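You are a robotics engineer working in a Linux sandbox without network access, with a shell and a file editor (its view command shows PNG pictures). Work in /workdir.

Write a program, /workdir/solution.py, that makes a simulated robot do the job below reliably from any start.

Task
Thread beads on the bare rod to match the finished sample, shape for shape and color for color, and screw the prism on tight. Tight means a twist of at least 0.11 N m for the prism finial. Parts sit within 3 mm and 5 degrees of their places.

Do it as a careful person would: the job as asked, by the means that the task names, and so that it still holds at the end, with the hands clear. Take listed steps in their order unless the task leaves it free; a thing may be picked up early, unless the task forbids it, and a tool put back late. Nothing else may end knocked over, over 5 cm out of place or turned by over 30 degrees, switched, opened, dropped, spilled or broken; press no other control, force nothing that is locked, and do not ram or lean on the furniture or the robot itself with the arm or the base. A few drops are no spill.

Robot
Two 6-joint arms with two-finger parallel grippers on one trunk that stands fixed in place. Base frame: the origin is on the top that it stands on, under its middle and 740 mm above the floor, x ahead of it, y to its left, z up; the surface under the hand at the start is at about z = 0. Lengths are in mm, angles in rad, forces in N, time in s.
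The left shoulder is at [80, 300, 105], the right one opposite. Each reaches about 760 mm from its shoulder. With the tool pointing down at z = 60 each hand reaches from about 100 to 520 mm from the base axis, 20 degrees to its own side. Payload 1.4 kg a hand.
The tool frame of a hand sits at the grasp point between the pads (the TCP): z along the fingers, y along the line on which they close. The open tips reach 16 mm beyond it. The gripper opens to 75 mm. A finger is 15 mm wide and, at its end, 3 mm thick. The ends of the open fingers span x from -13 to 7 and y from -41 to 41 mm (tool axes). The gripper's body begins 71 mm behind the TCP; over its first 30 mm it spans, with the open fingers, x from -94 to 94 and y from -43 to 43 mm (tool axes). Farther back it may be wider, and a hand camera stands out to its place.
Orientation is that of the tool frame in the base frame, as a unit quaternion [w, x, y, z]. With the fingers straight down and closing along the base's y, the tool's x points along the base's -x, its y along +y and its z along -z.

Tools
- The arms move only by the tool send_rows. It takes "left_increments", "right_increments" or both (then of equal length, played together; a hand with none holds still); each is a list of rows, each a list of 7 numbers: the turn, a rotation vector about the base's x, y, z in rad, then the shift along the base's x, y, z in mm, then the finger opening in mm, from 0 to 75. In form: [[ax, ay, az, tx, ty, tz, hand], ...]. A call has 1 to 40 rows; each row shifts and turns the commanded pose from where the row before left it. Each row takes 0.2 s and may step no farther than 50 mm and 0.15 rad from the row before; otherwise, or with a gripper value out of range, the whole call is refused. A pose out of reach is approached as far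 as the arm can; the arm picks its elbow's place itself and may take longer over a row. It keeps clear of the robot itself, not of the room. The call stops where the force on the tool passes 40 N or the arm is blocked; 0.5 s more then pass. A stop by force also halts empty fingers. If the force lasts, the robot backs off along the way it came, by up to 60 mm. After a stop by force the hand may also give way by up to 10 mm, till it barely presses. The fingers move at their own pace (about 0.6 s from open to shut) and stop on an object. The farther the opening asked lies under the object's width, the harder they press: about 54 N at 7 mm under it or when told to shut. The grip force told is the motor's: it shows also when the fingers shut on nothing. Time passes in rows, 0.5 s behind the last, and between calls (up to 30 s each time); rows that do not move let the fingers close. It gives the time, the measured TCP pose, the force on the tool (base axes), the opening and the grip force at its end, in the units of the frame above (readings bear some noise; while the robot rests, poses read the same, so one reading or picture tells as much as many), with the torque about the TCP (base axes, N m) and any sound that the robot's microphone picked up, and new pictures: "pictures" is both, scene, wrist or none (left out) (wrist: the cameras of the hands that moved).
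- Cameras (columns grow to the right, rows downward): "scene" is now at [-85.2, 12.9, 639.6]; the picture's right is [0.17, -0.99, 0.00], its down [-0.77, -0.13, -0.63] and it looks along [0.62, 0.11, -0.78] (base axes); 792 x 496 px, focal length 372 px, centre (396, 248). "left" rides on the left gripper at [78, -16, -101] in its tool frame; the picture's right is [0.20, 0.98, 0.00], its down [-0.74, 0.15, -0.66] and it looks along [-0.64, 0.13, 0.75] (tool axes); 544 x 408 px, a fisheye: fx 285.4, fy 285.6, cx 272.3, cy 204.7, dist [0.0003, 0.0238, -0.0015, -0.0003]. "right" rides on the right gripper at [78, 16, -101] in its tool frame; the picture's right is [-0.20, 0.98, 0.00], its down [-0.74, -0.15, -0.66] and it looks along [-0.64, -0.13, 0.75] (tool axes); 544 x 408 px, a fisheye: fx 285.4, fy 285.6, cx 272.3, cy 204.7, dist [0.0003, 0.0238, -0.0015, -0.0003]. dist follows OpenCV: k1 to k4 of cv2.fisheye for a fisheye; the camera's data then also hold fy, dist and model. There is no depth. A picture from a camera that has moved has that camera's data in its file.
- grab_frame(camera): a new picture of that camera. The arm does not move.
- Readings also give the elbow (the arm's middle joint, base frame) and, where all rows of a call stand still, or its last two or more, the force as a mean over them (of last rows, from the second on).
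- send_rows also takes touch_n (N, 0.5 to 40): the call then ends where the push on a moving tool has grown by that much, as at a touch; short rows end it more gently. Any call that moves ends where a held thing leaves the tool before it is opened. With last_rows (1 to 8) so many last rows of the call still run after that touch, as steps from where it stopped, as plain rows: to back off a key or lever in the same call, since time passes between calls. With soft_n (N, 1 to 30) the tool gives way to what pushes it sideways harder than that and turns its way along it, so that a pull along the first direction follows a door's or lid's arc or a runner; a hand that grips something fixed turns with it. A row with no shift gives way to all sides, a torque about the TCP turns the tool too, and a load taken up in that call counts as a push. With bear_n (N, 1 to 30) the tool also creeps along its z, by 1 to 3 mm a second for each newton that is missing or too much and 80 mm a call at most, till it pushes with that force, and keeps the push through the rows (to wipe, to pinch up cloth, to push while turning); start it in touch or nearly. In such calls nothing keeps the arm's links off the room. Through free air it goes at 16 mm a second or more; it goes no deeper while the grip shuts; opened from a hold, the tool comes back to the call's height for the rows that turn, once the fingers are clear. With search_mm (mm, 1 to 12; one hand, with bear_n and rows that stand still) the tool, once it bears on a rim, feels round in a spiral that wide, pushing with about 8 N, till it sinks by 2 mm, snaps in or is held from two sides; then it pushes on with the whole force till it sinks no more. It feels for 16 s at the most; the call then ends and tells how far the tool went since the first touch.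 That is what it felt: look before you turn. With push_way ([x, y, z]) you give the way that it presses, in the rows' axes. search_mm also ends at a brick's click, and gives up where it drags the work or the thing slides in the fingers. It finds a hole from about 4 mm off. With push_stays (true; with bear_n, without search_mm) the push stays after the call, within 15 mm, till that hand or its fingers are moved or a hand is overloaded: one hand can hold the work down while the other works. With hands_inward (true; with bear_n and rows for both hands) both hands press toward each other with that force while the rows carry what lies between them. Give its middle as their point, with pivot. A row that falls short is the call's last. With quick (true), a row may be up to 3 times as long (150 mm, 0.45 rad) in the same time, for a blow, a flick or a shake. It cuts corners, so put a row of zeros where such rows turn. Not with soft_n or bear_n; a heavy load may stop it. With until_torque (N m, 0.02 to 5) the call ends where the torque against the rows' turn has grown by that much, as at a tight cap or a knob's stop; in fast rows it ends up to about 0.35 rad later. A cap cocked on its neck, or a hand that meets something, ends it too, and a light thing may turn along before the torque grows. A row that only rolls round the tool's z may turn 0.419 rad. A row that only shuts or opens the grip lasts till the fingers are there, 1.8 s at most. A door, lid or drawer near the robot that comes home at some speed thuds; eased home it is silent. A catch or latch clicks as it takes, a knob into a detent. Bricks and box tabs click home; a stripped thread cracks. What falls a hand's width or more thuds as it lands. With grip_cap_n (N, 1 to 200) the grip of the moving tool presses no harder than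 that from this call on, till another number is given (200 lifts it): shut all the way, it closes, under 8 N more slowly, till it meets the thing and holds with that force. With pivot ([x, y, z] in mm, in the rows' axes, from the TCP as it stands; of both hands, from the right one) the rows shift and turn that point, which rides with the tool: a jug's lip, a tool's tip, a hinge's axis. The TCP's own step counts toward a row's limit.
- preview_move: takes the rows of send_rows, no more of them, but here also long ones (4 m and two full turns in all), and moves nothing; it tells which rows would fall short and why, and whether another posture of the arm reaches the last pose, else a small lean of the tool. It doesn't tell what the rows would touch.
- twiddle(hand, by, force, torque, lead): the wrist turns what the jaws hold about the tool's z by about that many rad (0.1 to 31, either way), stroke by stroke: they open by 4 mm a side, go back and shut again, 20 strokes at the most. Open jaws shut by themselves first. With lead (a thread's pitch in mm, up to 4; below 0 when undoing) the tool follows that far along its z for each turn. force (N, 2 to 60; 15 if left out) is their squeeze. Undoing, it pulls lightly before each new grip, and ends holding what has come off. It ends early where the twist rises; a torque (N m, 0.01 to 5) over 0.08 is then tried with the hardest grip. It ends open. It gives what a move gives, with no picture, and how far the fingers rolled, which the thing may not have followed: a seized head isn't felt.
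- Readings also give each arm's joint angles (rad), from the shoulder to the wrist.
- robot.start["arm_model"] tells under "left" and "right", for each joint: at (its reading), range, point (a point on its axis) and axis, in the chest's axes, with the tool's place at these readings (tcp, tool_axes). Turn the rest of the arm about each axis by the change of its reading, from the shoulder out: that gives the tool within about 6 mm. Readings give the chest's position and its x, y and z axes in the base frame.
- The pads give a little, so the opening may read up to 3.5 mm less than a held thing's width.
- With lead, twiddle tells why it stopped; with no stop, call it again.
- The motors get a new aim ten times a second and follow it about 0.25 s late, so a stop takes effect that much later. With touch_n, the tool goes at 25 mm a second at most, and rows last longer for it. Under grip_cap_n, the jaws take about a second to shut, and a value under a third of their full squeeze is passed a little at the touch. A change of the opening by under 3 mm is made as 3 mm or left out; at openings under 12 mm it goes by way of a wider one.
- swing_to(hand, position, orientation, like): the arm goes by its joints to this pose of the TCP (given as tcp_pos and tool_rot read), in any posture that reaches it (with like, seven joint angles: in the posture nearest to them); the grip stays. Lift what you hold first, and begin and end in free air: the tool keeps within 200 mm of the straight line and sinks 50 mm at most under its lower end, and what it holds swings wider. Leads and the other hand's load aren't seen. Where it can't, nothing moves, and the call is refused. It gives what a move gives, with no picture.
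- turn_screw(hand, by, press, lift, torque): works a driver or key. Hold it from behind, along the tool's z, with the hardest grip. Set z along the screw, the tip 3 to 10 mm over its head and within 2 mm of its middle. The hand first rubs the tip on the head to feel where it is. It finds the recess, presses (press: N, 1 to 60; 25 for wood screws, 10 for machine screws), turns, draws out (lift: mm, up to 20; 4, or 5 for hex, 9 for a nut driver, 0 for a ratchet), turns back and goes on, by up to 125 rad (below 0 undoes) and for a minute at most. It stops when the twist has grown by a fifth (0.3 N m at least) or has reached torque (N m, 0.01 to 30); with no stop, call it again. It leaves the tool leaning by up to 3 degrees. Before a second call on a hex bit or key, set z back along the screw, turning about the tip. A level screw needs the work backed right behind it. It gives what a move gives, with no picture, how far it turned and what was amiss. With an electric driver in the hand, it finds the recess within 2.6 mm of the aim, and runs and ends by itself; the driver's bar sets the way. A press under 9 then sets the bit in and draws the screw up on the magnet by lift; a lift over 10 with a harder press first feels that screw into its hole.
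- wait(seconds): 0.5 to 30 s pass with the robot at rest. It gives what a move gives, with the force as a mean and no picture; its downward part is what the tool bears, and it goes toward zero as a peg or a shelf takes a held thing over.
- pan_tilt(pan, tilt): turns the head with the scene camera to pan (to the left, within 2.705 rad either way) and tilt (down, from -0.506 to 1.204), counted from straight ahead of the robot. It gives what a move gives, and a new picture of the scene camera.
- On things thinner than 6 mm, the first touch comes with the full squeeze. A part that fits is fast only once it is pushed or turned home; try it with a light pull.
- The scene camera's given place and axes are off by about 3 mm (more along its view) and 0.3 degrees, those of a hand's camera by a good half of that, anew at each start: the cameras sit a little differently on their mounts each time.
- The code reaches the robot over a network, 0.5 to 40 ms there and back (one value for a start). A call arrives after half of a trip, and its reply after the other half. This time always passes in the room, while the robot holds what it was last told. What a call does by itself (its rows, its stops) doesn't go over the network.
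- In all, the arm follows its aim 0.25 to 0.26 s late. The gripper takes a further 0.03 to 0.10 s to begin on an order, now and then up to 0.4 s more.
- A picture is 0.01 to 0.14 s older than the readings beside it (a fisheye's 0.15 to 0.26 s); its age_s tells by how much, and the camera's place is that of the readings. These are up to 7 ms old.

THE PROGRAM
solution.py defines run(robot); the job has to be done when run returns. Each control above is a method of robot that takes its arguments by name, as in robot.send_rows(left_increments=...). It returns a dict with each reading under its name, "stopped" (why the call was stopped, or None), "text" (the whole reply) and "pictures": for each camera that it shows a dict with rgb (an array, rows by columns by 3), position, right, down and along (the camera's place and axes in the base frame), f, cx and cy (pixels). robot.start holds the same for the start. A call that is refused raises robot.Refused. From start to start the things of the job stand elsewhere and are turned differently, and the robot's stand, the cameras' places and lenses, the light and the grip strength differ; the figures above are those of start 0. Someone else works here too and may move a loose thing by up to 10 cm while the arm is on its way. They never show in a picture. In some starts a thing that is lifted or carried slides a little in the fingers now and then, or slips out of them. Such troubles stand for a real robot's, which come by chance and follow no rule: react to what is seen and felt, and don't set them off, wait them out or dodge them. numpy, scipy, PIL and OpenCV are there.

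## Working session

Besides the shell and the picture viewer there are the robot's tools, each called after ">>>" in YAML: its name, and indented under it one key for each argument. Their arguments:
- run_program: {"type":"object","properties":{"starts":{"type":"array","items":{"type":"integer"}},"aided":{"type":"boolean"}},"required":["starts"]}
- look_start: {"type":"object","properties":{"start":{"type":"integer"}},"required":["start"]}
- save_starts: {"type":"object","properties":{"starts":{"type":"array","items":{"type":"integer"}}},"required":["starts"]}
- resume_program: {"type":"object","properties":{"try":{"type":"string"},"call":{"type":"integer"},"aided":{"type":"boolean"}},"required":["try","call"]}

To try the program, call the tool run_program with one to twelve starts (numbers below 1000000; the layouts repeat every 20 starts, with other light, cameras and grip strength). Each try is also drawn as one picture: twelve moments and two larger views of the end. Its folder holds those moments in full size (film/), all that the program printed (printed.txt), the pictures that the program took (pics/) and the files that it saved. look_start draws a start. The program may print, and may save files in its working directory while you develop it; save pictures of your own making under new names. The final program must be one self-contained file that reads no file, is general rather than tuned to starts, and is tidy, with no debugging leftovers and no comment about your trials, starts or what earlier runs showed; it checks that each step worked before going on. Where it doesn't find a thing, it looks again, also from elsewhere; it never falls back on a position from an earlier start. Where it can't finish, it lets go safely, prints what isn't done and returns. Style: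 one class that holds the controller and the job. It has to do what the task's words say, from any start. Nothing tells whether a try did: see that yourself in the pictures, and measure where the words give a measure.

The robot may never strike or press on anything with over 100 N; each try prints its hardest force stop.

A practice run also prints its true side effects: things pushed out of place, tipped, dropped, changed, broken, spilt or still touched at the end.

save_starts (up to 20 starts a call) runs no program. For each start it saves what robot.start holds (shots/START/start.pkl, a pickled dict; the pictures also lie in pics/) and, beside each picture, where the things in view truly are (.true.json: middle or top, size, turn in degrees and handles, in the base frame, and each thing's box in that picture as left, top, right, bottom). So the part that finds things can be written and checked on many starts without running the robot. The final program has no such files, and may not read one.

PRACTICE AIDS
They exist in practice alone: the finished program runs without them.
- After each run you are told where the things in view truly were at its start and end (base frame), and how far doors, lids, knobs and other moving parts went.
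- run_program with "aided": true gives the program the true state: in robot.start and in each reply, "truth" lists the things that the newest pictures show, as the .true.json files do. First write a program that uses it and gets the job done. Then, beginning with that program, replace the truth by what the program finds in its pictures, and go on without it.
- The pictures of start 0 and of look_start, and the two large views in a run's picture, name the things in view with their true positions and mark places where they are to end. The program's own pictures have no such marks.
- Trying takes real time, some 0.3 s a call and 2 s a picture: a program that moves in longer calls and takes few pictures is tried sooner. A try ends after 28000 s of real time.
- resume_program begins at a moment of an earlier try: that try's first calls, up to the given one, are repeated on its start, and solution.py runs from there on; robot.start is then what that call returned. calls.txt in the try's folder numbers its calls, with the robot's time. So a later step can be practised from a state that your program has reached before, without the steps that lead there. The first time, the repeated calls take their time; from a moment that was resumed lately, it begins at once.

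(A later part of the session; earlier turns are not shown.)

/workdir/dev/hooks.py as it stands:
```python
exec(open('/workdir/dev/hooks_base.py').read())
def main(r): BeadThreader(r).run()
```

```bash
cd /workdir && sed -n 261,470p src/f_job.py
```

```text
        if thing.kind == "prism":
            found = fit_prism(view, thing.p + NUT_MIDDLE * thing.R[:, 2], reach)
            return {"prism": found}, found
        base, (hole, evidence) = thing.p * LEVEL + self.floor_at(thing.p) * UP, hole_of(thing)
        for axes in ([hole], [hole, *yawed(np.arange(0, 180, 15) * DEG)[:, 0]]):
            fits = {shape: fit_loose_bead(view, thing.colour, base, shape, axes, reach) for shape in shapes_of(thing.colour)}
            best = max(fits.values(), key=lambda found: found.score)
            if evidence > 0.6 or best.match > (0.75 if thing.colour in HUES else 0.9):
                break
        return fits, best

    def sight_loose(self, view, thing, reach, needed, trusted=True):
        """Seeks a bead or the prism near its known place and notes where, in what shape and how turned it shows."""
        fits, found = self.fit_loose(view, thing, reach)
        if found.match < needed * (0.55 if thing.kind == "prism" else 1):
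            return False
        before = hole_of(thing)[0]
        if trusted:
            self.follow_up(view, thing, found.p)
        if thing.kind == "bead" and thing.colour in HUES:
            thing.holes[view.key] = hole_depths(view, found.p, 22 if found is fits["cube"] else 27)
            if abs(rest_poses("round", hole_of(thing)[0])[0, :, 2] @ rest_poses("round", before)[0, :, 2]) < 0.99:
                thing.fits = {}
                fits, found = self.fit_loose(view, thing, reach)
        thing.fits[view.key] = (view.f[0] / norm(thing.p - view.p) * found.match) ** 3, fits
        weights, all_fits = zip(*thing.fits.values())
        thing.scores = {shape: np.average([f[shape].score for f in all_fits], weights=weights) for shape in fits}
        thing.shape = max(fits, key=thing.scores.get)
        thing.R = all_fits[np.argmax(weights)][thing.shape].R
        thing.p = thing.p * LEVEL + (self.floor_at(thing.p) + extent(thing, UP) / 2) * UP
        self.note(view, thing, found.p, blur=4 if lying(thing) else 0.9 / found.match)
        return True

    def sight_stand(self, view, stand):
        """Notes where a stand's foot and its bare tip show."""
        foot = fit([view], [(FOOT_FACE, "white")], stand.p, stand.R, [3, 3, 3, 0, 0, 0.1], 6)
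        if self.in_sight(view, stand.p, stand) and steepness(view, stand.p) > 0.25 and foot.match > 0.5:
            if view.camera is self.head:
                self.follow_up(view, stand, foot.p)
                stand.R = foot.R
            self.note(view, stand, foot.p)
        bare = stand is self.rod and self.stack_top() < ROD_TOP - 30
        if bare and view.camera is not self.head and self.in_sight(view, self.rod_tip(), stand):
            tip = fit([view], [rod_part(25)], self.rod_tip(), stand.R, [3, 3, 3, 0, 0, 0], 6)
            if tip.match > 0.55:
                self.note(view, stand, tip.p, self.rod_tip() - stand.p, 1.5)

    def taken(self, p):
        return any(norm(p - thing.p) < (18 if thing.kind == "bead" else 30) for thing in [self.rod, self.sample] + self.loose)

    def candidates(self, view):
        """Things that may show in a picture and are not yet known."""
        spots = []
        for colour, way, width in colour_blobs(view, self.loose):
            p = landing(view, way, 13 + self.floor_at(landing(view, way, 13 + FOOT_TOP)))
            if 11 < width * norm(p - view.p) < (28 if colour == "brass" else 42):
                spots.append((colour, p))
        for colour, p in spots + list(disc_spots(view)):
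            inside = (WORK_LOW < p[:2]).all() and (p[:2] < WORK_HIGH).all()
            if inside and not self.taken(p) and steepness(view, p) > 0.45 and self.in_sight(view, p):
                yield make_thing("prism", colour, p - NUT_MIDDLE * UP) if colour == "brass" else make_thing("bead", colour, p)

    def survey(self, view):
        """Brings what is known of the room, the arms and the cameras up to date with a picture."""
        self.clutter = []
        for stand in (self.rod, self.sample):
            self.sight_stand(view, stand)
        for thing in self.loose:
            if self.in_sight(view, thing.p, thing) and (view.camera is self.head or norm(thing.p - view.p) < 520):
                steep = steepness(view, thing.p) > 0.35
                seen = self.sight_loose(view, thing, 7, 0.55, trusted=steep)
                thing.faith = min(thing.faith + steep * (1 if seen else -1), 2)
                if thing.faith < 0:
                    self.forget(thing)
        self.adjust(view)
        for thing in self.candidates(view):
            if (self.sight_loose(view, thing, 8, 0.7) and not self.taken(thing.p)
                    and convincing(view, thing.colour, thing.shape, thing.fits[view.key][1][thing.shape])):
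                self.loose.append(thing)
                self.occupied &= norm(CELLS - thing.p) > 45
        if view.camera is self.head:
            mark_clutter(view, self.room(), self.occupied)
        self.clutter = clutter_blocks(self.occupied)

    def find_stands(self, view):
        """Finds the sample and the rod where they are not yet known, or no longer stand."""
        feet = find_feet(view)
        if self.sample is None or self.rod is None:
            self.sample = next((make_thing("stand", None, f.p, f.R) for f in feet if f.beaded and not f.bare), self.sample)
            self.rod = next((make_thing("stand", None, f.p, f.R) for f in feet if f.bare), self.rod)
        else:
            feet = [foot for foot in feet if foot.match > 0.65]
            apart = np.array([[norm(foot.p - stand.p) for foot in feet] for stand in (self.rod, self.sample)])
            for i, j in zip(*linear_sum_assignment(np.minimum(apart, 150))):
                if apart[i, j] < 150:
                    stand = (self.rod, self.sample)[i]
                    self.follow_up(view, stand, feet[j].p)
                    stand.R = feet[j].R
        return self.sample is not None and self.rod is not None

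    def overview(self):
        """Surveys the whole table from the head, with the arms out of the way."""
        self.park(*self.arms)
        for pan in (0, 0.4, -0.4):
            if norm(np.subtract(self.reply["head pan, tilt"], [pan, 0.98])) > 0.02:
                self.read(self.robot.pan_tilt(pan=pan, tilt=0.98))
            view, = self.look(self.head)
            if pan == 0:
                self.walls = [block((find_wall(view) + 165, 0), 2000, 0, 0, (200, 2000))]
            if self.find_stands(view):
                self.survey(view)
                return view
        raise RuntimeError("the rod or the sample is nowhere to be seen")

    def vantages(self, arm, target, distances, elevations, margin, subject=None, roll=0.0):
        """Free postures from which the hand's camera has a point in clear sight, and the camera's place in each."""
        uniform = self.random.uniform
        for count, aside in ((1200, 0), (4000, 0.7)):
            heading = bearing(target - arm.base) + (1.5 + aside) * uniform(-1, 1, count)
            down = uniform(*elevations, count) * DEG
            way = attitude(heading, np.pi / 2 - down)[..., 2]
            eyes = target - uniform(*distances, (count, 1)) * way
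            R = attitude(heading + uniform(-aside, aside, count), uniform(58 - 25 * aside, 75, count) * DEG - down)
            R = turn(way * uniform(-roll, roll, (count, 1))) @ R
            q, local = solve(arm, eyes - R @ arm.eye, R), apply(inverse(R @ arm.eye_axes), way)
            fine = (slack(arm, q) > 0.05) & (np.abs(local[:, 0]) < 0.68) & (np.abs(local[:, 1] + 0.34) < 0.24)
            q, eyes = q[fine], eyes[fine]
            good = (clearance(arm, q, self.room(arm), 75) > margin) & ~hidden(eyes, target, self.room(arm, subject))
            if good.sum() > 5:
                break
        return q[good], eyes[good]

    def look_from(self, arm, q, opening=75):
        arm.opening = float(opening)
        self.travel(arm, q)
        return self.look(arm)[0]

    def learn_arm(self, arm):
        """Learns an arm's errors by looking at the beads and the rod from postures that differ widely."""
        self.park(*self.arms)
        visited, aligned = [], 0
        for _ in range(14):
            beads = np.array([thing.p for thing in self.loose if thing.colour in HUES])
            if aligned < 5:
                target = beads[self.random.choice(len(beads), 4 if aligned else 30)].mean(0)
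                q, _ = self.vantages(arm, target, (230, 420), (35, 80), 35 if aligned > 1 else 60, roll=0.2 * aligned)
            else:
                q, _ = self.vantages(arm, self.rod_tip(), (170, 300), (15, 45), 25, self.rod)
            if not len(q):
                continue
            eyes, axes = eye_pose(arm, q)
            local = unit(beads - eyes[:, None]) @ axes
            shown = ((local[..., 2] > 0.72) & (-0.5 < local[..., 1]) & (local[..., 1] < -0.1)).sum(1)
            novelty = np.min([norm(q - earlier) for earlier in visited], axis=0) if visited else 0
            visited.append(q[np.argmax(np.minimum(shown, 5) + 0.1 * shown + aligned * novelty)])
            view = self.look_from(arm, visited[-1])
            if aligned < 5:
                if not align(view, self.loose):
                    continue
                for thing in self.loose:
                    if thing.kind == "bead" and self.in_sight(view, thing.p, thing):
                        self.sight_loose(view, thing, 12, 0.6, trusted=False)
                self.adjust(view)
            self.survey(view)
            if aligned in (3, 5):
                self.survey(*self.look(self.head))
            aligned += 1
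            if aligned == 8:
                break
        if aligned < 3:
            raise RuntimeError(f"the {arm.side} hand's camera did not recognise the beads")

    def side_views(self, arm, stand):
        """Pictures of a stand's column from the side, at three heights."""
        views = []
        for height in (60, 140, 220):
            target = stand.p * LEVEL + height * UP
            q, eyes = self.vantages(arm, target, (170, 380), (0, 25), 25, stand)
            if len(q):
                views.append(self.look_from(arm, q[np.argmin(norm(eyes - target) + 1.5 * (eyes - target)[:, 2])]))
                self.survey(views[-1])
        return views

    def study(self):
        """Finds the things, calibrates the arms and reads the sample."""
        for arm in self.arms:
            self.glide(arm, *true_pose(arm, RAISED_POSTURE), 30)
        self.persist(3, self.overview)
        if sum(thing.colour in HUES for thing in self.loose) < 3:
            raise RuntimeError("the beads are nowhere to be seen")
        for arm in self.arms:
            self.persist(3, self.learn_arm, arm)
            self.persist(3, self.overview)
        self.persist(3, self.read_sample)

    def read_sample(self):
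        views = []
        for _ in range(3):
            for arm in self.arms:
                views += self.side_views(arm, self.sample)
                self.park(arm)
            for view in views:
                view.p, view.R = camera_pose(view.camera, view.state)
            self.pattern = views and read_stack(views, self.sample.p)
            if self.pattern:
                print("The sample, from the bottom:", ", ".join(f"{bead.shape} {bead.colour}" for bead in self.pattern))
                return
        raise RuntimeError("the sample could not be read")
```

```bash
cd /workdir && sed -n 1,290p src/g_handling.py
```

```text
    # ------------------------------------------------------------ choosing and planning

    def wanted(self):
        """The loose thing that goes on the rod next, or None if none is known."""
        slots = self.pattern[len(self.stack):]
        if not slots:
            prisms = [thing for thing in self.loose if thing.kind == "prism"]
            return max(prisms, key=lambda thing: thing.faith + thing.scores["prism"], default=None)
        slots = [slot for slot in slots if slot.colour == slots[0].colour]
        beads = [thing for thing in self.loose if thing.colour == slots[0].colour]
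        misfit = np.full((len(slots), len(beads) + len(slots)), 0.15 if self.combed else 0.03)
        for i, slot in enumerate(slots):
            for k, bead in enumerate(beads):
                common = max(slot.scores[shape] + bead.scores[shape] for shape in bead.scores)
                misfit[i, k] = slot.scores[slot.shape] + 0.99 * bead.scores[bead.shape] - common - 0.002 * bead.faith
        choice = linear_sum_assignment(misfit)[1][0]
        return beads[choice] if choice < len(beads) else None

    def examine(self, bead):
        """Looks at a coloured bead from new sides till its shape and the way of its hole are plain."""
        for _ in range(6):
            plain = hole_of(bead)[1] > 0.9 and any(weight > 0.5 for weight, _ in bead.fits.values())
            if plain or len(bead.examined) == 5 or not any(bead is thing for thing in self.loose):
                return
            options = []
            for arm in self.arms:
                q, eyes = self.vantages(arm, bead.p, (160, 320), (30, 60), 25, bead)
                apart = np.subtract.outer(bearing(eyes - bead.p), bead.examined)
                novelty = (np.abs(np.sin(apart)) + 0.5 * np.abs(np.sin(apart / 2))).min(1, initial=1.4)
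                merit = novelty - norm(eyes - bead.p) / 400 - unit(eyes - bead.p)[:, 2]
                options += zip(merit, [arm] * len(q), q, bearing(eyes - bead.p))
            if options:
                _, arm, q, side = max(options, key=lambda option: option[0])
                bead.examined.append(side)
                self.park(self.other(arm))
                self.survey(self.look_from(arm, q))

    def seek(self):
        """The thing that goes on next; the hands' cameras comb the table if the head does not see it."""
        colours = [slot.colour for slot in self.pattern[len(self.stack):][:1] if slot.colour in HUES]
        spots = [stand.p * LEVEL + 100 * unit(stand.p * LEVEL) + 13 * UP for stand in (self.rod, self.sample)]
        spots += [np.array([x, y, 13.0]) for x in (330, 540, 120) for y in (120, -120, 370, -370)]
        for spot in spots:
            for arm in sorted(self.arms, key=lambda arm: norm(arm.base - spot)):
                for bead in self.loose:
                    if bead.colour in colours:
                        self.examine(bead)
                if self.combed or self.wanted() is not None:
                    return self.wanted()
                self.park(self.other(arm))
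                q, eyes = self.vantages(arm, spot, (220, 420), (35, 85), 30)
                if len(q):
                    self.survey(self.look_from(arm, q[np.argmax(unit(eyes - spot)[:, 2])]))
        self.combed = True
        return self.seek()

    def rod_heading(self, arm, load):
        """The best heading at which this arm can put its load on the rod, and its merit (-inf if there is none)."""
        headings = bearing(self.rod.p - arm.base) + np.arange(-70, 71, 5) * DEG
        gaps = np.array([[-10 if load.thing.kind == "prism" else -50], [HOVER], [CLEAR]])
        q = solve(arm, *pose_on_rod(load, headings, self.rod_tip(), gaps))
        free, gap = slack(arm, q).min(0), clearance(arm, q, self.room(arm, self.rod, parked=True), 50).min(0)
        across = np.abs(np.sin(headings - bearing(self.rod.p - self.other(arm).base)))
        merit = np.where((free > 0.01) & (gap > 12), 10 * np.minimum(free, 0.2) + np.minimum(gap, 40) / 20 + across
                         - 0.7 * np.abs(q[1, :, 4]), -np.inf)
        return headings[np.argmax(merit)], merit.max()

    def over_table(self, arm, p, R, room, opening):
        """For tool poses at the table: the postures above them, and a merit that is -inf where the way down is barred."""
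        q = solve(arm, *raised(p, R, [[0], [LIFT / 2], [LIFT]]))
        free, gap = slack(arm, q).min(0), np.full(len(p), -1.0)
        gap[free > 0.01] = clearance(arm, q[:, free > 0.01], room, opening, tips_down=True).min(0)
        failures = sum(np.exp(-norm(q[2] - posture) / 0.7) for posture in arm.failed)
        return q[2], np.where(gap > 0, 10 * np.minimum(free, 0.15) + 1.5 * np.sqrt(np.clip(gap, 0, 18))
                              - 0.7 * np.abs(q[0, :, 4]) - 0.3 * np.abs(q[0, :, 5]) - 5 * failures, -np.inf)

    def grasps(self, arm, thing, room):
        """The ways in which an arm can take a thing, best first."""
        if lying(thing):
            headings = bearing(thing.R[:, 2]) + np.arange(0, 360, 180 if thing.kind == "prism" else 90) * DEG
            leans = np.arange(-45, 46, 7.5)
        else:
            sides = SHAPES[thing.shape].sides
            headings = bearing(thing.R[:, 0]) + (np.arange(sides) + 0.5) * 2 * np.pi / sides
            leans = np.array([-30, -15, 0, 15, 30, 34, 38, 42, 45, 47])
        heading, lean, offset = combinations(headings, leans * DEG, [0, NUT_MIDDLE - 2] if thing.kind == "prism" else [0])
        R = attitude(heading, lean)
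        p = thing.p + np.outer(offset, thing.R[:, 2]) - R @ PAD
        p[:, 2] = np.maximum(p[:, 2], thing.p[2] - extent(thing, UP) / 2 + 1.5 - (R @ TIP_CORNERS.T)[:, 2].min(1))
        opening = extent(thing, R[..., 1]).max() + 15
        above, merit = self.over_table(arm, p, R, room, opening)
        merit += 2 * np.exp(-norm((above - arm.q) * JOINT_LEVERS) / 40) - lying(thing) * np.abs(lean + 0.4) + offset / 6
        return [SimpleNamespace(arm=arm, p=p[i], R=R[i], above=above[i], merit=merit[i], opening=opening,
                                load=make_load(thing, p[i], R[i])) for i in np.argsort(-merit) if merit[i] > -np.inf]

    def permitted(self, grasp):
        """Whether the robot, which keeps clear of itself, would take the hand all the way down to a grasp."""
        if self.from_body(grasp.p) > BODY_ZONE:
            return True
        arm = grasp.arm
        for q in solve(arm, *raised(grasp.p, grasp.R, [0, LIFT / 2, LIFT])):
            points, _, axes = chain(arm, np.linspace(arm.q, q, 5)[1:])
            poses = [arm.command, *zip(points[:, 6], axes)]
            rows = [np.r_[difference(b, a), min(75, grasp.opening + 6)].tolist() for a, b in zip(poses, poses[1:])]
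            if "last pose" in self.robot.preview_move(**{arm.side + "_increments": rows})["text"]:
                return False
        return True

    def direct_grasp(self, thing, known_as):
        """The best grasp with which a thing can go straight to the rod, or None."""
        options = []
        for arm in self.arms:
            at_rod = {}
            for grasp in self.grasps(arm, thing, self.room(arm, known_as, parked=True)):
                key = tuple(np.round(grasp.load.R[:, 2], 2))
                if key not in at_rod:
                    at_rod[key] = self.rod_heading(arm, grasp.load)[1] if grasp.load.tries else -np.inf
                grasp.merit += at_rod[key]
                if grasp.merit > -np.inf:
                    options.append(grasp)
        return next(filter(self.permitted, sorted(options, key=lambda grasp: -grasp.merit)), None)

    def handy_place(self, arm, load):
        """A free place to put a load down, if possible one from which it can go straight to the rod."""
        room = self.room(arm, load.thing, parked=True)
        spots = self.random.uniform([130, -330, 0], [480, 330, 0], (4000, 3))
        space = np.minimum(block_gaps(spots, room.blocks), 70) * (self.from_body(spots) > BODY_ZONE)
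        spots, space = spots[space > 40][:500] + extent(load.thing, UP) / 2 * UP, space[space > 40][:500]
        R = attitude(bearing(spots - arm.base) + self.random.uniform(-2, 2, len(spots)), load.lean)
        p = spots - R @ load.p
        above, merit = self.over_table(arm, p, R, room, load.width + 15)
        merit, places = merit + space / 15, []
        for i in self.random.permutation(np.argsort(-merit)[:min(120, np.isfinite(merit).sum())])[:40]:
            moved = make_thing(load.thing.kind, load.thing.colour, spots[i], R[i] @ load.rest_axes)
            moved.shape, moved.scores = load.thing.shape, load.thing.scores
            then = self.direct_grasp(moved, load.thing)
            places.append(SimpleNamespace(p=p[i], R=R[i], above=above[i], thing=moved, useful=then is not None,
                                          merit=merit[i] + (then.merit if then else -10)))
            if sum(place.useful for place in places) == 8:
                break
        return max(places, key=lambda place: place.merit, default=None)

    def plan_grasp(self, thing):
        """The grasp that takes a thing to the rod or, where none does so well, to a handier place."""
        best = self.direct_grasp(thing, thing)
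        if best is not None and best.merit > 6.5:
            return best
        for arm in self.arms:
            grasp = next(filter(self.permitted, self.grasps(arm, thing, self.room(arm, thing, parked=True))), None)
            if grasp:
                place = self.handy_place(arm, grasp.load)
                grasp.merit -= 0 if place and place.useful else 20
                if place and (best is None or grasp.merit > best.merit):
                    best, grasp.load.tries = grasp, 0
        if best is None:
            raise RuntimeError(f"no hand can get at {name_of(thing)}")
        return best

    # ------------------------------------------------------------ taking and putting down

    def approach(self):
        """Brings a hand over the next thing and makes sure of it from close by; gives the grasp."""
        for _ in range(8):
            thing = self.seek()
            if thing is None:
                break
            grasp = self.plan_grasp(thing)
            arm = grasp.arm
            self.park(self.other(arm))
            view = self.look_from(arm, grasp.above, grasp.opening)
            self.survey(view)
            if view.key not in thing.fits and not self.sight_loose(view, thing, 14, 0.5):
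                self.forget(thing)
                self.overview()
            elif self.seek() is thing:
                grasp = self.plan_grasp(thing)
                if grasp.arm is arm and norm((grasp.above - arm.q) * JOINT_LEVERS) < 90:
                    return grasp
        raise RuntimeError("the next piece was not found")

    def take(self, grasp):
        arm, thing = grasp.arm, grasp.load.thing
        arm.opening = float(grasp.opening)
        self.travel(arm, grasp.above)
        for height, tolerance in ((32, 2), (6, 1.5), (0, 0.9)):
            p, R = raised(grasp.p, grasp.R, height)
            if not self.glide(arm, p, R, 10) or norm(arm.p - p) > 9 or self.settle(arm, p, R, tolerance, 3) > 5:
                break
        else:
            self.grip(arm, 0, 40)
            if -7 < arm.width - grasp.load.width < 5:
                self.forget(thing)
                arm.load = grasp.load
                arm.load.p = (thing.p - arm.p) @ arm.R * [1, 0, 1]
            else:
                self.grip(arm, grasp.opening)
        self.glide(arm, *raised(grasp.p, grasp.R, LIFT))
        if arm.load is None:
            arm.failed.append(grasp.above)
            raise RuntimeError(f"the fingers did not get hold of {name_of(thing)}")
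        return arm

    def put_down(self, arm):
        load, arm.load = arm.load, None
        place = self.handy_place(arm, load)
        arm.load = load
        if place is None:
            raise RuntimeError(f"there is no free place for {name_of(load.thing)}")
        self.travel(arm, place.above)
        self.glide(arm, place.p + 10 * UP, place.R)
        self.settle(arm, place.p + 10 * UP, place.R, 2, 3)
        self.glide(arm, place.p - 2 * UP, place.R, 3)
        arm.load = None
        self.grip(arm, load.width + 15)
        self.loose.append(place.thing)
        self.glide(arm, *raised(place.p, place.R, LIFT))

    # ------------------------------------------------------------ threading

    def watch_from_side(self, holder):
        """Brings the other hand's camera to where it sees the rod's tip across the holder's line of sight."""
        arm, tip = self.other(holder), self.rod_tip()
        q, eyes = self.vantages(arm, tip, (170, 400), (2, 18), 25, self.rod)
        if not len(q):
            raise RuntimeError("there is no place to watch the rod from")
        along = unit((eyes - tip) * LEVEL) @ unit((eye_pose(holder, holder.q)[0] - tip) * LEVEL)
        arm.opening = 75.0
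        self.travel(arm, q[np.argmin(norm(eyes - tip) + 300 * (along - 0.15) ** 2)])

    def measure_rod(self, views, tip):
        """Finds the rod's tip in the hands' pictures, and shifts the views to agree on it."""
        free = ROD_TOP - self.stack_top() - 1
        parts = [rod_part(min(free, length)) for length in (12, 45)]
        if free < 20:
            top = self.stack[-1]
            parts = [(SHAPES[top.shape].vertices @ top.R.T + (top.p[2] - ROD_TOP) * UP, top.colour)]
        rod = fit(views, parts, tip, np.eye(3), [4, 4, 3, 0.004, 0.004, 0.1], 10)
        for view in views:
            single = fit([view], parts, rod.p, rod.R, [1, 1, 2, 0, 0, 0], 2)
            if single.match < 0.3:
                raise RuntimeError("the rod is not where it stood")
            view.shift = rod.p - single.p
            view.p = view.p + view.shift
        return rod.p if free >= 20 else fit(views, [(rod_part(free)[0], None)], rod.p, rod.R, [0.7, 0.7, 0, 0, 0, 0]).p

    def measure_load(self, arm, views, reach):
        """Finds how the load sits in the fingers, and gives the middle of its lower end."""
        load, thing = arm.load, arm.load.thing
        part = NUT if thing.kind == "prism" else SHAPES[thing.shape].vertices, thing.colour if thing.colour in HUES else None
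        found = fit(views, [part], arm.p + arm.R @ load.p, arm.R @ load.R, [3, 3, 3, 0.015, 0.015, 0.05], reach)
        if found.match < 0.25:
            raise RuntimeError(f"{name_of(thing)} does not show in the fingers")
        load.p, load.R = (found.p - arm.p) @ arm.R, arm.R.T @ found.R
        return found.p - found.R[:, 2] * length_of(thing) / 2

    def enter(self, arm, heading, tip, depth):
        """Lowers the load in small steps, steering it sideways, till it is this deep over the tip or goes no farther."""
        p, R = pose_on_rod(arm.load, heading, tip, 0)
        self.glide(arm, p + 2.5 * UP, R, 3)
        self.settle(arm, p + 2.5 * UP, R, 0.6, 6)
        for sunk in np.arange(0, 30, 2):
            self.trim(arm, 0.8 * LEVEL)
            self.send(arm, solve(arm, p - np.outer([sunk - 1, sunk], UP), R))
            if not sunk - 14 + 8 * abs(R[2, 2]) < p[2] - arm.p[2] < depth:
                break

    def slip_on(self, arm, heading, tip):
        """Steers the load onto the rod by both hands' cameras; gives the rod's tip."""
        load, cameras = arm.load, (arm, self.other(arm))
        prism = load.thing.kind == "prism"
        for _ in range(6):
            views = self.look(*cameras)
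            tip = self.measure_rod(views, tip)
            self.measure_load(arm, views, 8)
            self.enter(arm, heading, tip, 5.5 if prism else 7)
            after = self.look(*cameras)
            for view, earlier in zip(after, views):
                view.p = view.p + earlier.shift
            try:
                tip = self.measure_rod(after, tip) if prism else tip
                end = self.measure_load(arm, after, 5) - tip
            except RuntimeError:
                end = np.zeros(3)
            if norm(end[:2]) < 3.5 and end[2] < (-2.5 if prism else -4.5):
                return tip
            self.glide(arm, *pose_on_rod(load, heading, tip, HOVER), 5)
            caught = self.settle(arm, *pose_on_rod(load, heading, tip, HOVER), 3, 2) > HOVER
            if caught and norm(end[:2]) < 3.5:
                arm.lead *= 0.3
```

```bash
cd /workdir && sed -n 291,530p src/g_handling.py; cat dev/z_dev.py; cat dev/hooks_base.py
```

```text
                self.glide(arm, *pose_on_rod(load, heading, tip, -10), 3)
                return tip
        raise RuntimeError(f"{name_of(load.thing)} would not go on the rod")

    def shows_on_rod(self, view, piece):
        if piece.kind == "prism":
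            return fit_nut(view, piece.p + 3 * UP).match > 0.35
        base, cue = piece.p - length_of(piece) / 2 * UP, piece.colour if piece.colour in HUES else None
        found = fit_threaded_bead(view, cue, base, piece.shape, 5)
        piece.R = found.R
        return found.match > 0.4 and colour_at([view], found.p) == piece.colour

    def confirm(self, arm, piece):
        """Counts a piece as mounted if it shows on top of the stack from the side."""
        piece.p = self.rod.p * LEVEL + (self.stack_top() + length_of(piece) / 2) * UP
        self.stack.append(piece)
        for arm in (self.other(arm), arm):
            q, eyes = self.vantages(arm, piece.p, (170, 380), (0, 35), 25, self.rod)
            if len(q) and self.shows_on_rod(self.look_from(arm, q[np.argmin(norm(eyes - piece.p) + eyes[:, 2])]), piece):
                return
        self.stack.pop()

    def thread(self, arm):
        """Brings the load to the rod, puts it on and lets go."""
        load, tip = arm.load, self.rod_tip()
        load.tries -= 1
        heading = self.rod_heading(arm, load)[0]
        self.travel(arm, solve(arm, *pose_on_rod(load, heading, tip, CLEAR)))
        self.settle(arm, *pose_on_rod(load, heading, tip, CLEAR), 3)
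        self.measure_rod(self.look(arm), tip)
        try:
            self.glide(arm, *pose_on_rod(load, heading, tip, HOVER), 5)
            self.settle(arm, *pose_on_rod(load, heading, tip, HOVER), 3, 2)
            self.watch_from_side(arm)
            tip = self.slip_on(arm, heading, tip)
            if load.thing.kind == "bead":
                self.glide(arm, *pose_on_rod(load, heading, tip, max(-50, self.stack_top() + 2 - ROD_TOP)), 6)
            arm.load = None
            self.grip(arm, load.width + 22)
        finally:
            self.glide(arm, *pose_on_rod(load, heading, tip, CLEAR), 15)
            if arm.load is None:
                self.confirm(arm, load.thing)

    def mount_next(self):
        """Puts the next bead, or after the last one the prism, on the rod."""
        count, reason = len(self.stack), "the next piece did not get onto the rod"
        for arm in self.arms:
            arm.failed = []
        for attempt in range(14):
            self.combed &= attempt % 7 > 0
            try:
                self.overview()
                arm = next((arm for arm in self.arms if arm.load), None) or self.take(self.approach())
                if arm.load.tries:
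                    self.thread(arm)
                else:
                    self.put_down(arm)
            except self.troubles as trouble:
                reason = str(trouble)
                print(f"A setback: {reason}.")
            if len(self.stack) > count:
                return
        raise RuntimeError(reason)

    # ------------------------------------------------------------ screwing

    def plan_strokes(self, arm):
        """The merit, the lean and the falling headings of this arm's longest free stroke round the prism, or None."""
        room, plans = self.room(arm, self.rod, parked=True), []
        headings = bearing(self.rod.p - arm.base) - np.arange(-90, 91, 10) * DEG
        for lean in np.arange(45, 81, 5) * DEG:
            p, R = pose_on_prism(self.stack[-1].p, headings, lean)
            q = solve(arm, np.array([p, p - 55 * R[..., 2]]), R)
            free = (slack(arm, q) > 0.04) & (clearance(arm, q, room, 75) > 18) & (np.abs(q[..., 4]) < 1.15)
            for first, last in zip(*np.triu_indices(len(headings), 2)):
                if last - first < 12 and free[0, first:last + 1].all() and free[1, (first + last + 1) // 2]:
                    merit = last - first - 5 * abs(lean - 60 * DEG) - np.abs(q[0, [first, last], 4]).max()
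                    plans.append(SimpleNamespace(arm=arm, merit=merit, lean=lean, headings=headings[first:last + 1],
                                                 postures=q[:, first:last + 1].reshape(-1, 6)))
        return max(plans, key=lambda plan: plan.merit, default=None)

    def plan_hold(self, strokes):
        """The best pose in which the other hand presses both fingertips on the foot, clear of the strokes, or None."""
        arm, uniform, count = self.other(strokes.arm), self.random.uniform, 6000
        room = self.room(arm, foot_top=FOOT_TOP - 20)
        room.balls = arm_balls(strokes.arm, strokes.postures[::2], 75)[:, :len(LINK_BALLS) + len(HAND_BALLS)].reshape(-1, 4)
        for opening in (60, 44, 28, 4):
            lean = uniform(0, 1.05, count)
            R = attitude(bearing(self.rod.p - arm.base) + self.random.normal(0, 0.9, count), lean)
            leeway = FOOT_HALF - 10 - np.abs(R[..., 1] @ self.rod.R) * opening / 2
            spots = np.sin(uniform(-np.pi, np.pi, (count, 3))) * leeway * LEVEL @ self.rod.R.T
            p = self.rod.p + spots - R @ TIP_CORNERS[0]
            above, merit = self.over_table(arm, p, R, room, opening)
            best = np.argmax(merit - norm(spots) / 15 - 2 * lean)
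            if merit[best] > -np.inf:
                return SimpleNamespace(arm=arm, p=p[best], R=R[best], above=above[best], opening=opening)
        return None

    def hold_foot(self, hold):
        """Presses on the foot, which would otherwise turn along before the prism is tight."""
        arm = hold.arm
        arm.opening = float(hold.opening)
        self.travel(arm, hold.above)
        self.glide(arm, hold.p + 8 * UP, hold.R, 10)
        self.settle(arm, hold.p + 8 * UP, hold.R, 1.5, 3)
        q = solve(arm, hold.p, hold.R)
        self.send(arm, [pressing(arm, q, -force * UP) for force in np.linspace(0, HOLDING_FORCE, 16)])
        if norm(arm.p - hold.p) > 12:
            raise RuntimeError("the fingertips did not come to rest on the foot")

    def twist(self, arm, readings=1):
        """The torque on the hand about the rod's axis."""
        twists = [self.reply[arm.side + "_wrist_torque"][2]]
        for _ in range(readings - 1):
            self.read(self.robot.wait(seconds=0.5))
            twists.append(self.reply[arm.side + "_wrist_torque"][2])
        return np.mean(twists)

    def tight(self):
        """Whether the lasting twist has reached its aim, or has long stayed over what is needed."""
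        return np.mean(self.twists[-2:]) > AIMED_TWIST or min(self.twists[-5:]) > TIGHT_TWIST

    def circle(self, arm, middles, headings, lean):
        postures = np.vstack([arm.q, solve(arm, *pose_on_prism(middles, headings, lean))])
        if not self.follow(arm, postures, 25):
            raise RuntimeError("the hand was stopped on its way round the prism")

    def sight_prism(self, arm, middle):
        found = fit_nut(*self.look(arm), middle)
        if found.match < 0.3:
            raise RuntimeError("the prism does not show on the rod")
        return found.p

    def stroke(self, plan, middles, idle):
        """Grips the prism, turns it in small steps while feeling its twist, and lets go."""
        arm, headings = plan.arm, plan.headings
        self.grip(arm, 0)
        if not 24 < arm.width < 38:
            raise RuntimeError("the fingers did not get hold of the prism")
        done, last = 0.0, len(headings) - 1
        while done < last and not self.tight():
            steps = np.linspace(done, min(last, done + (0.7 if max(self.twists[-2:]) > SEATING_TWIST else 2.8)), 4)[1:]
            way, done = interpolate(steps, np.arange(last + 1), np.c_[middles, headings, idle]), steps[-1]
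            self.circle(arm, way[:, :3], way[:, 3], plan.lean)
            self.twists.append(self.twist(arm) - way[-1, 4])
            if self.twists[-1] > SEATING_TWIST:
                self.read(self.robot.wait(seconds=2.5))
                self.twists[-1] = self.twist(arm, 4) - way[-1, 4]
        self.grip(arm, 70)

    def turn_prism(self, plan):
        """Turns the prism clockwise, stroke by stroke, till the twist shows that it is tight."""
        arm, lean, headings = plan.arm, plan.lean, plan.headings
        half, middles, idle = len(headings) // 2, np.tile(self.stack[-1].p + 4 * UP, (len(headings), 1)), []
        p, R = pose_on_prism(middles[half], headings[half], lean)
        arm.opening = 70.0
        self.travel(arm, solve(arm, p - 55 * R[:, 2], R))
        try:
            self.glide(arm, p, R, 10)
            self.circle(arm, middles[half::-1], headings[half::-1], lean)
            for i, heading in enumerate(headings):
                self.circle(arm, middles[i], heading, lean)
                idle.append(self.twist(arm, 3))
                middles[i:] = self.sight_prism(arm, middles[i])
            idle = np.polyval(np.polyfit(headings[1:], idle[1:], 1), headings)
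            middles = np.vander(headings, 3) @ np.polyfit(headings, middles, 2)
            for _ in range(int(9 * 2 * np.pi / np.ptp(headings))):
                self.circle(arm, middles[::-1], headings[::-1], lean)
                middles += self.sight_prism(arm, middles[0]) - middles[0]
                self.settle(arm, *pose_on_prism(middles[0], headings[0], lean), 1.2, 3)
                self.stroke(plan, middles, idle)
                if self.tight():
                    return
            raise RuntimeError("the prism does not get tight")
        finally:
            self.grip(arm, 70)
            here = np.argmin(np.abs(wrap(headings - bearing(arm.R[:, 2]))))
            way = np.linspace(here, half, abs(half - here) + 1).astype(int)
            self.circle(arm, middles[way], headings[way], lean)
            self.glide(arm, p - 55 * R[:, 2], R, 10)

    def screw(self):
        """Screws the prism tight with one hand while the other holds the foot."""
        self.overview()
        self.stack[-1].p[:2] = self.rod.p[:2]
        plans = [(plan, self.plan_hold(plan)) for plan in map(self.plan_strokes, self.arms) if plan]
        plans = [(plan, hold) for plan, hold in plans if hold]
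        if not plans:
            raise RuntimeError("the hands have no room to hold the foot and turn the prism")
        plan, hold = max(plans, key=lambda pair: pair[0].merit + pair[1].opening / 10)
        try:
            self.hold_foot(hold)
            self.turn_prism(plan)
        finally:
            if norm(hold.arm.p - hold.p) < LIFT / 2:
                self.send(hold.arm, [pressing(hold.arm, hold.arm.q, -force * UP) for force in np.linspace(HOLDING_FORCE, 0, 12)])
                self.glide(hold.arm, *raised(hold.p, hold.R, LIFT), 10)

    # ------------------------------------------------------------ the whole job

    def persist(self, attempts, step, *arguments):
        """Takes a step again after a setback, so many times in all."""
        for _ in range(attempts - 1):
            try:
                return step(*arguments)
            except self.troubles as trouble:
                print(f"A setback: {trouble}.")
        return step(*arguments)

    def leave(self):
        """Puts down what is still held and takes the hands away."""
        for arm in sorted(self.arms, key=lambda arm: arm.load is not None):
            try:
                if arm.load is not None:
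                    self.put_down(arm)
                self.park(arm)
            except self.troubles as trouble:
                print(f"The {arm.side} hand is not clear: {trouble}.")

    def run(self):
        try:
            self.study()
            for _ in range(len(self.pattern) + 1):
                self.mount_next()
            self.persist(4, self.screw)
            print("Done: the beads match the sample and the prism is screwed on tight.")
        except self.troubles as trouble:
            missing = [name_of(bead) for bead in self.pattern[len(self.stack):]] if self.pattern else ["the beads"]
            missing.append("the prism" if len(self.stack) <= len(self.pattern) else "tightening the prism")
            print(f"Stopped, because {trouble}. Not done: {', '.join(missing)}.")
        finally:
            self.leave()


def run(robot):
    BeadThreader(robot).run()


import pickle, time, os, traceback, copy
np.set_printoptions(precision=1, suppress=True, linewidth=170)
_OUT = open('out.txt', 'a')
def P(*a): print(*a, file=_OUT, flush=True)
class _Robot:
    def __init__(s, r): s.r, s.start, s.Refused, s.n, s.log, s.T = r, r.start, r.Refused, 0, [], {}; s.keep(r.start)
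    def keep(s, o):
        seen = {}
        for t in o.get('truth') or []: seen.setdefault(t['name'], []).append(t)
        s.T.update(seen)
    def __getattr__(s, name):
        def call(**k):
            o = getattr(s.r, name)(**k); s.n += 1; s.keep(o)
            s.pics = {**s.__dict__.get('pics', {}), **(o.get('pictures') or {})}
            s.log.append((name, k, {a: (b if a != 'pictures' else list(b)) for a, b in o.items()}))
            ex = [l for l in o['text'].split('\n') if not l.startswith(('right_', 'left_', 'chest', 'head', 't:', 'left joints', 'right joints', 'taken', 'picture', 'waited'))]
            if ex and name not in ('grab_frame', 'preview_move'): P(f'  [{s.n}] TEXT', ex)
            return o
        return call
def _state(j): return {k: v for k, v in j.__dict__.items() if k not in ('robot', 'reply', 'troubles')}
def _wrap(name, before=None, after=None):
    f = getattr(BeadThreader, name, None)
    if f is None: return
    def g(j, *a, **k):
        if before: before(j, *a, **k)
        try: r = f(j, *a, **k)
        except RuntimeError as e:
            if not getattr(e, 'told', 0): e.told = 1; P(f'  [{j.robot.n}] !! {name}: {e}')
            raise
        if after: after(j, r, *a, **k)
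        return r
    setattr(BeadThreader, name, g)
def _dump(j, tag, **extra):
    os.makedirs('st', exist_ok=True); pickle.dump(dict(state=_state(j), truth=j.robot.T, reply={k: v for k, v in j.reply.items() if k != 'pictures'}, **extra), open(f'st/{j.robot.n:04d}_{tag}.pkl', 'wb'))
def _looked(j, views, *c):
    _dump(j, 'look', views=[{k: v for k, v in vars(w).items() if k != 'image'} for w in views], png=[cv2.imencode('.png', j.robot.pics[w.camera.side]['rgb'])[1] for w in views])
_wrap('look', after=_looked)
def _surveyed(j, r, view):
    res = []
    for t in [j.rod, j.sample] + j.loose:
        for (k, dz), s in t.sights.items():
            if k == view.key: res.append(norm(unit(t.p + s.offset - view.p) @ view.R - s.way) * view.f[0])
    P(f'[{j.robot.n}] t={j.reply["t"]:.0f} survey {view.camera.side} eye {view.p.round()} n={len(res)} res {np.sort(res)[::-1][:3]} med {np.median(res) if res else 0:.2f} loose {len(j.loose)} former {len(j.former)}')
_wrap('survey', after=_surveyed)
def _studied(j, r):
    P('pattern', [(b.colour, b.shape, round(float(np.diff(sorted(list(b.scores.values()) + [0])[-2:])[0]), 2)) for b in j.pattern])
    P('loose', [(t.colour, t.shape, t.p.round().tolist()[:2], t.faith) for t in j.loose]); _dump(j, 'mark')
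_wrap('study', after=_studied)
exec(open('/workdir/dev/hooks.py').read())
def run(robot):
    r = _Robot(robot); t0 = time.time()
    try: main(r)
    except Exception: P(traceback.format_exc()); print(traceback.format_exc()[-600:])
    finally:
        pickle.dump(r.log, open('log.pkl', 'wb')); P('calls', r.n, 'real', round(time.time() - t0), 'cpu', round(time.process_time()))
def _n(j): return f'[{j.robot.n}]'
_wrap('approach', after=lambda j, g: P(_n(j), 'APPROACH', name_of(g.load.thing), g.load.thing.p, 'tilt', round(np.arccos(min(1, abs(g.load.thing.R[2, 2]))) / DEG), g.arm.side, 'lean', round(g.load.lean / DEG), 'merit', round(g.merit, 1), 'relay' * (not g.load.tries)))
_wrap('settle', after=lambda j, r, arm, p, *a: P(_n(j), '  settle', arm.p - p))
_wrap('take', after=lambda j, r, g: P(_n(j), 'TAKEN width', g.arm.width, round(g.load.width, 1), g.arm.load.p))
_wrap('put_down', after=lambda j, r, a: P(_n(j), 'PUT', j.loose[-1].p))
_wrap('measure_rod', after=lambda j, r, views, tip: P(_n(j), '  rod', r, r - tip, [v.shift for v in views], 'm', _M[-len(views):]))
_wrap('measure_load', after=lambda j, r, arm, *a: P(_n(j), '  load', arm.load.p, (arm.R @ arm.load.R[:, 2]) / DEG * LEVEL, 'end', r, 'm', _M[-1]))
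_wrap('enter', after=lambda j, r, arm, h, tip, d: P(_n(j), 'ENTER', r, arm.p - pose_on_rod(arm.load, h, tip, 0)[0], 'h', round(h / DEG)))
_wrap('shows_on_rod', after=lambda j, r, v, piece: P(_n(j), '  SHOWS', r, _M[-1]))
_wrap('sight_prism', after=lambda j, r, arm, m: P(_n(j), '  nut', r, 'm', _M[-1]))
_wrap('turn_prism', before=lambda j, r: (P(_n(j), 'STROKES', r.arm.side, r.lean / DEG, r.headings / DEG)))
_wrap('hold_foot', after=lambda j, r, h: P(_n(j), 'HOLD', h.arm.side, h.opening, h.p - j.rod.p, h.R[:, 2] * 10, 'off', h.arm.p - h.p, j.reply[h.arm.side + '_force']))
_wrap('stroke', before=lambda j, *a: _dump(j, 'stroke', args=a))
_wrap('slip_on')
_wrap('twist', after=lambda j, r, arm, n=1: n > 1 and P(_n(j), '  twist', round(r, 3), round(bearing(arm.R[:, 2]) / DEG)))
for _f in ('thread', 'mount_next', 'travel', 'send', 'plan_grasp', 'overview', 'watch_from_side', 'screw', 'circle'): _wrap(_f)
_wrap('mount_next', after=lambda j, r: (P(_n(j), 'MOUNTED', len(j.stack)), _dump(j, 'mark')))
_M, _fit = [], fit
def fit(*a, **k):
    r = _fit(*a, **k); _M.append(round(float(r.match), 2)); del _M[:-5]; return r
def resumed(r, run, n, tag='mark'):
    d = pickle.load(open(f'/workdir/runs/{run}/st/{n:04d}_{tag}.pkl', 'rb')); j = BeadThreader.__new__(BeadThreader)
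    j.__dict__.update(d['state']); j.robot = r; j.troubles = RuntimeError, r.Refused; j.extra = d.get('args'); r.n = n
    L = pickle.load(open(f'/workdir/runs/{run}/log.pkl', 'rb'))[:n]; r.log = L
    for a in j.arms:
        if not hasattr(a, 'command'):
            s = pickle.load(open(f'/workdir/shots/{run.split("start")[1]}/start.pkl', 'rb')); p, R = tool_reading(s, a.side)
            for name, k, o in L:
                for row in k.get(a.side + '_increments', []): p, R = p + row[3:6], turn(row[:3]) @ R
                if a.side + '_increments' in k and (o['stopped'] or 'out of reach' in o['text']): p, R = tool_reading(o, a.side)
            a.command = p, R; a.lead = difference(a.command, a.aim); P(a.side, 'lead', a.lead * [57, 57, 57, 1, 1, 1])
    j.read(r.start)
    return j
```

```bash
cd /workdir && ls runs/028_start25 && grep -n "MOUNTED 10" runs/028_start25/out.txt; awk '/MOUNTED 10/{f=1} f' runs/028_start25/out.txt | grep -v survey | cut -c1-170 | head -110
```

```text
calls.txt
film.png
log.pkl
out.txt
printed.txt
solution.py
st
217:[566] MOUNTED 10
[566] MOUNTED 10
[582] APPROACH the prism [372.4 205.6  16. ] tilt 90 left lean -22 merit 12.3 
[585]   settle [0.8 1.  0.5]
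[586]   settle [0.1 1.  0.6]
[588]   settle [-0.1  0.6 -0. ]
[590] TAKEN width 33.0 32.0 [ 1.2 -0.   6. ]
[592]   settle [ 0.   1.2 -1.4]
[594]   rod [ 380.1 -171.3  264.1] [0.3 1.1 0.6] [array([ 0. , -0.1, -0. ])] m [0.39]
[595]   settle [-0.2  0.9 -0.7]
[599]   rod [ 379.3 -172.6  263.7] [-0.5 -0.2  0.2] [array([ 0.2, -0.3, -0.2]), array([-0.1, -0. ,  0.6])] m [0.58, 0.69]
[599]   load [2.2 0.2 5.6] [ 0.4 -0.8  0. ] end [ 379.  -170.6  271.7] m 0.78
[606]   settle [-0.4  1.   0. ]
[614] ENTER None [ 0.1  0.1 -1.7] h -56
[617]   rod [ 379.7 -172.3  263.1] [ 0.5  0.3 -0.5] [array([ 0.2, -0.1,  0. ]), array([-0.1, -0. , -0.2])] m [0.57, 0.53]
[617]   load [2.  0.5 5.7] [-0.4  1.4  0. ] end [ 380.  -173.4  262.1] m 0.65
[618]   settle [0.2 1.2 4.1]
[621]   rod [ 380.1 -172.2  263.7] [0.4 0.1 0.6] [array([ 0.2, -0.2, -0.2]), array([0. , 0. , 0.9])] m [0.57, 0.72]
[621]   load [2.2 0.2 5.4] [-1.2  0.5  0. ] end [ 380.3 -171.4  277.2] m 0.77
[628]   settle [-1.  -0.2 -1.7]
[636] ENTER None [-0.3 -0.7 -2.4] h -56
[639]   rod [ 380.4 -172.6  262.8] [ 0.3 -0.3 -0.9] [array([ 0.2, -0.1,  0.1]), array([-0.2,  0. , -0.6])] m [0.54, 0.57]
[639]   load [2.1 0.3 5.3] [-0.6  1.5  0. ] end [ 380.4 -173.4  261.7] m 0.66
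[640]   settle [-0.8  0.7  0.6]
[643]   rod [ 380.2 -172.1  263.5] [-0.2  0.4  0.7] [array([ 0.2, -0.3, -0.3]), array([-0. ,  0. ,  0.7])] m [0.59, 0.7]
[643]   load [2.1 0.2 5.6] [-0.   0.4  0. ] end [ 380.  -172.4  272.9] m 0.79
[650]   settle [ 0.7  0.3 -1.5]
[658] ENTER None [-0.1  0.1 -1.9] h -56
[661]   rod [ 380.  -172.4  263.3] [-0.2 -0.2 -0.2] [array([ 0.2, -0.1, -0. ]), array([-0.1, -0. , -0.1])] m [0.57, 0.52]
[661]   load [2.2 0.4 5.6] [-0.1  1.1  0. ] end [ 380.3 -172.6  261.6] m 0.68
[662]   settle [-0.4  0.6  3.8]
[665]   rod [ 379.4 -172.7  263.6] [-0.6 -0.3  0.2] [array([ 0.2, -0.3, -0.2]), array([-0. , -0. ,  0.5])] m [0.59, 0.75]
[665]   load [2.1 0.2 5.8] [-0.3  0.4  0. ] end [ 379.7 -172.3  277.2] m 0.78
[672]   settle [-1.  -0.5  0.3]
[680] ENTER None [-0.2 -0.2 -1.7] h -56
[683]   rod [ 379.9 -172.5  263.1] [ 0.4  0.2 -0.5] [array([ 0.2, -0.1,  0. ]), array([-0.1, -0. , -0.1])] m [0.57, 0.51]
[683]   load [2.  0.4 5.8] [-0.3  1.3  0. ] end [ 379.7 -173.6  262. ] m 0.67
[685]   settle [-0.1  0.4  3.8]
[688]   rod [ 379.6 -172.5  263.5] [-0.3 -0.   0.4] [array([ 0.2, -0.3, -0.2]), array([-0. , -0. ,  0.5])] m [0.6, 0.74]
[688]   load [2.2 0.2 5.5] [-0.9  0.7  0. ] end [ 379.8 -172.4  277.1] m 0.77
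[695]   settle [-0.5 -0.4 -0.1]
[703] ENTER None [-0.3 -0.  -2. ] h -56
[706]   rod [ 379.9 -172.5  262.9] [ 0.3  0.1 -0.6] [array([ 0.1, -0. ,  0. ]), array([-0.1, -0. , -0.2])] m [0.55, 0.5]
[706]   load [2.  0.5 5.6] [-0.2  1.9  0. ] end [ 379.8 -173.6  261.8] m 0.67
[707]   settle [ 0.7 -0.1 -1.5]
[710]   rod [ 379.6 -172.6  263.4] [-0.3 -0.1  0.5] [array([ 0.2, -0.3, -0.2]), array([-0.1, -0. ,  0.4])] m [0.59, 0.68]
[710]   load [2.2 0.3 5.7] [0.1 0.3 0. ] end [ 380.3 -172.8  271.4] m 0.76
[717]   settle [0.8 1.  2.6]
[725] ENTER None [ 0.2  0.9 -1.8] h -56
[728]   rod [ 380.2 -172.3  263.2] [ 0.6  0.3 -0.3] [array([ 0.2, -0.1, -0.1]), array([-0.1, -0.1,  0.1])] m [0.56, 0.55]
[728]   load [2.  0.5 6.1] [-0.2  0.6  0. ] end [ 380.4 -172.5  261.4] m 0.68
[730]   settle [0.4 0.1 1. ]
  [730] !! slip_on: the prism would not go on the rod
[737]   settle [ 0.5 -0.2 -0.7]
[739]   rod [ 380.  -171.4  264. ] [0.2 1.  0.5] [array([ 0. , -0.1, -0. ])] m [0.38]
[740]   settle [0.1 0.4 1.1]
[744]   rod [ 380.3 -172.3  263.7] [0.5 0.2 0.2] [array([ 0.3, -0.3, -0.3]), array([ 0.1, -0.1,  0.9])] m [0.52, 0.61]
[744]   load [1.8 0.6 6.5] [ 0.7 -1.   0. ] end [ 380.  -171.8  274.5] m 0.67
[751]   settle [-0.4 -1.  -0.3]
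[760] ENTER None [-0.3 -0.9 -4.4] h -56
[763]   rod [ 379.2 -172.6  263.4] [-1.1 -0.4 -0.4] [array([ 0.3, -0.1,  0. ]), array([-0.2,  0. , -0.3])] m [0.45, 0.5]
[763]   load [2.  0.  5.1] [-1.7  1.1  0. ] end [ 379.6 -172.9  259.7] m 0.74
[768]   SHOWS True 0.8
[768] MOUNTED 11
[775]   settle [-0.1  0.  -0.1]
[776] HOLD left 60 [-0.6 39.5 15.6] [ 0.5 -7.7 -6.4] off [-2.2  0.1 -3.3] [-0.9, 0.2, 12.0]
[776] STROKES right 59.99999999999999 [ 71.8  61.8  51.8  41.8  31.8  21.8  11.8   1.8  -8.2 -18.2 -28.2]
[782]   twist 0.003 71
[784]   nut [ 380.3 -169.3  288.7] m 0.73
[787]   twist -0.007 62
[789]   nut [ 382.7 -168.3  288. ] m 0.73
[792]   twist 0.03 51
[794]   nut [ 383.6 -168.8  288.1] m 0.71
[797]   twist -0.017 41
[799]   nut [ 384.4 -169.5  288.1] m 0.72
[802]   twist -0.003 31
[804]   nut [ 385.2 -170.5  287.9] m 0.7
[807]   twist 0.007 22
[809]   nut [ 384.7 -171.2  288.1] m 0.74
[812]   twist 0.013 12
[814]   nut [ 384.4 -172.3  288. ] m 0.7
[817]   twist 0.003 1
[819]   nut [ 384.4 -173.6  288.1] m 0.74
[822]   twist 0.007 -8
[824]   nut [ 384.6 -174.3  288.2] m 0.73
[827]   twist 0.007 -18
[829]   nut [ 384.9 -175.6  288. ] m 0.68
[832]   twist 0.01 -28
[834]   nut [ 384.5 -176.3  287.8] m 0.67
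[837]   nut [ 381.7 -168.2  288.2] m 0.7
[838]   settle [ 0.1 -1.   0.3]
[847]   nut [ 381.6 -168.3  288.1] m 0.7
[847]   settle [ 0.  -0.3 -0.3]
[856]   nut [ 381.8 -168.9  287.7] m 0.69
[857]   settle [-0.4  0.2  0.6]
[866]   nut [ 381.7 -167.7  287.4] m 0.67
[867]   settle [ 0.  -0.4  1.3]
[876]   nut [ 381.9 -168.3  287.5] m 0.71
[877]   settle [-0.   0.1 -0.5]
[886]   nut [ 381.5 -168.8  287.5] m 0.69
[887]   settle [ 0.3  0.3 -0.1]
[896]   nut [ 381.4 -168.1  286.9] m 0.7
[896]   settle [-0.7 -0.7  1. ]
[905]   twist 0.02 -27
[909]   nut [ 381.7 -168.2  286.9] m 0.69
[909]   settle [-0.6  0.3  0.5]
[918]   nut [ 381.9 -167.4  286.4] m 0.65
[918]   settle [-0.3  0.1  1.4]
[927]   nut [ 381.9 -168.5  286.6] m 0.67
[929]   settle [-0.1 -0.3 -0.3]
[938]   nut [ 381.4 -168.   286.3] m 0.69
```

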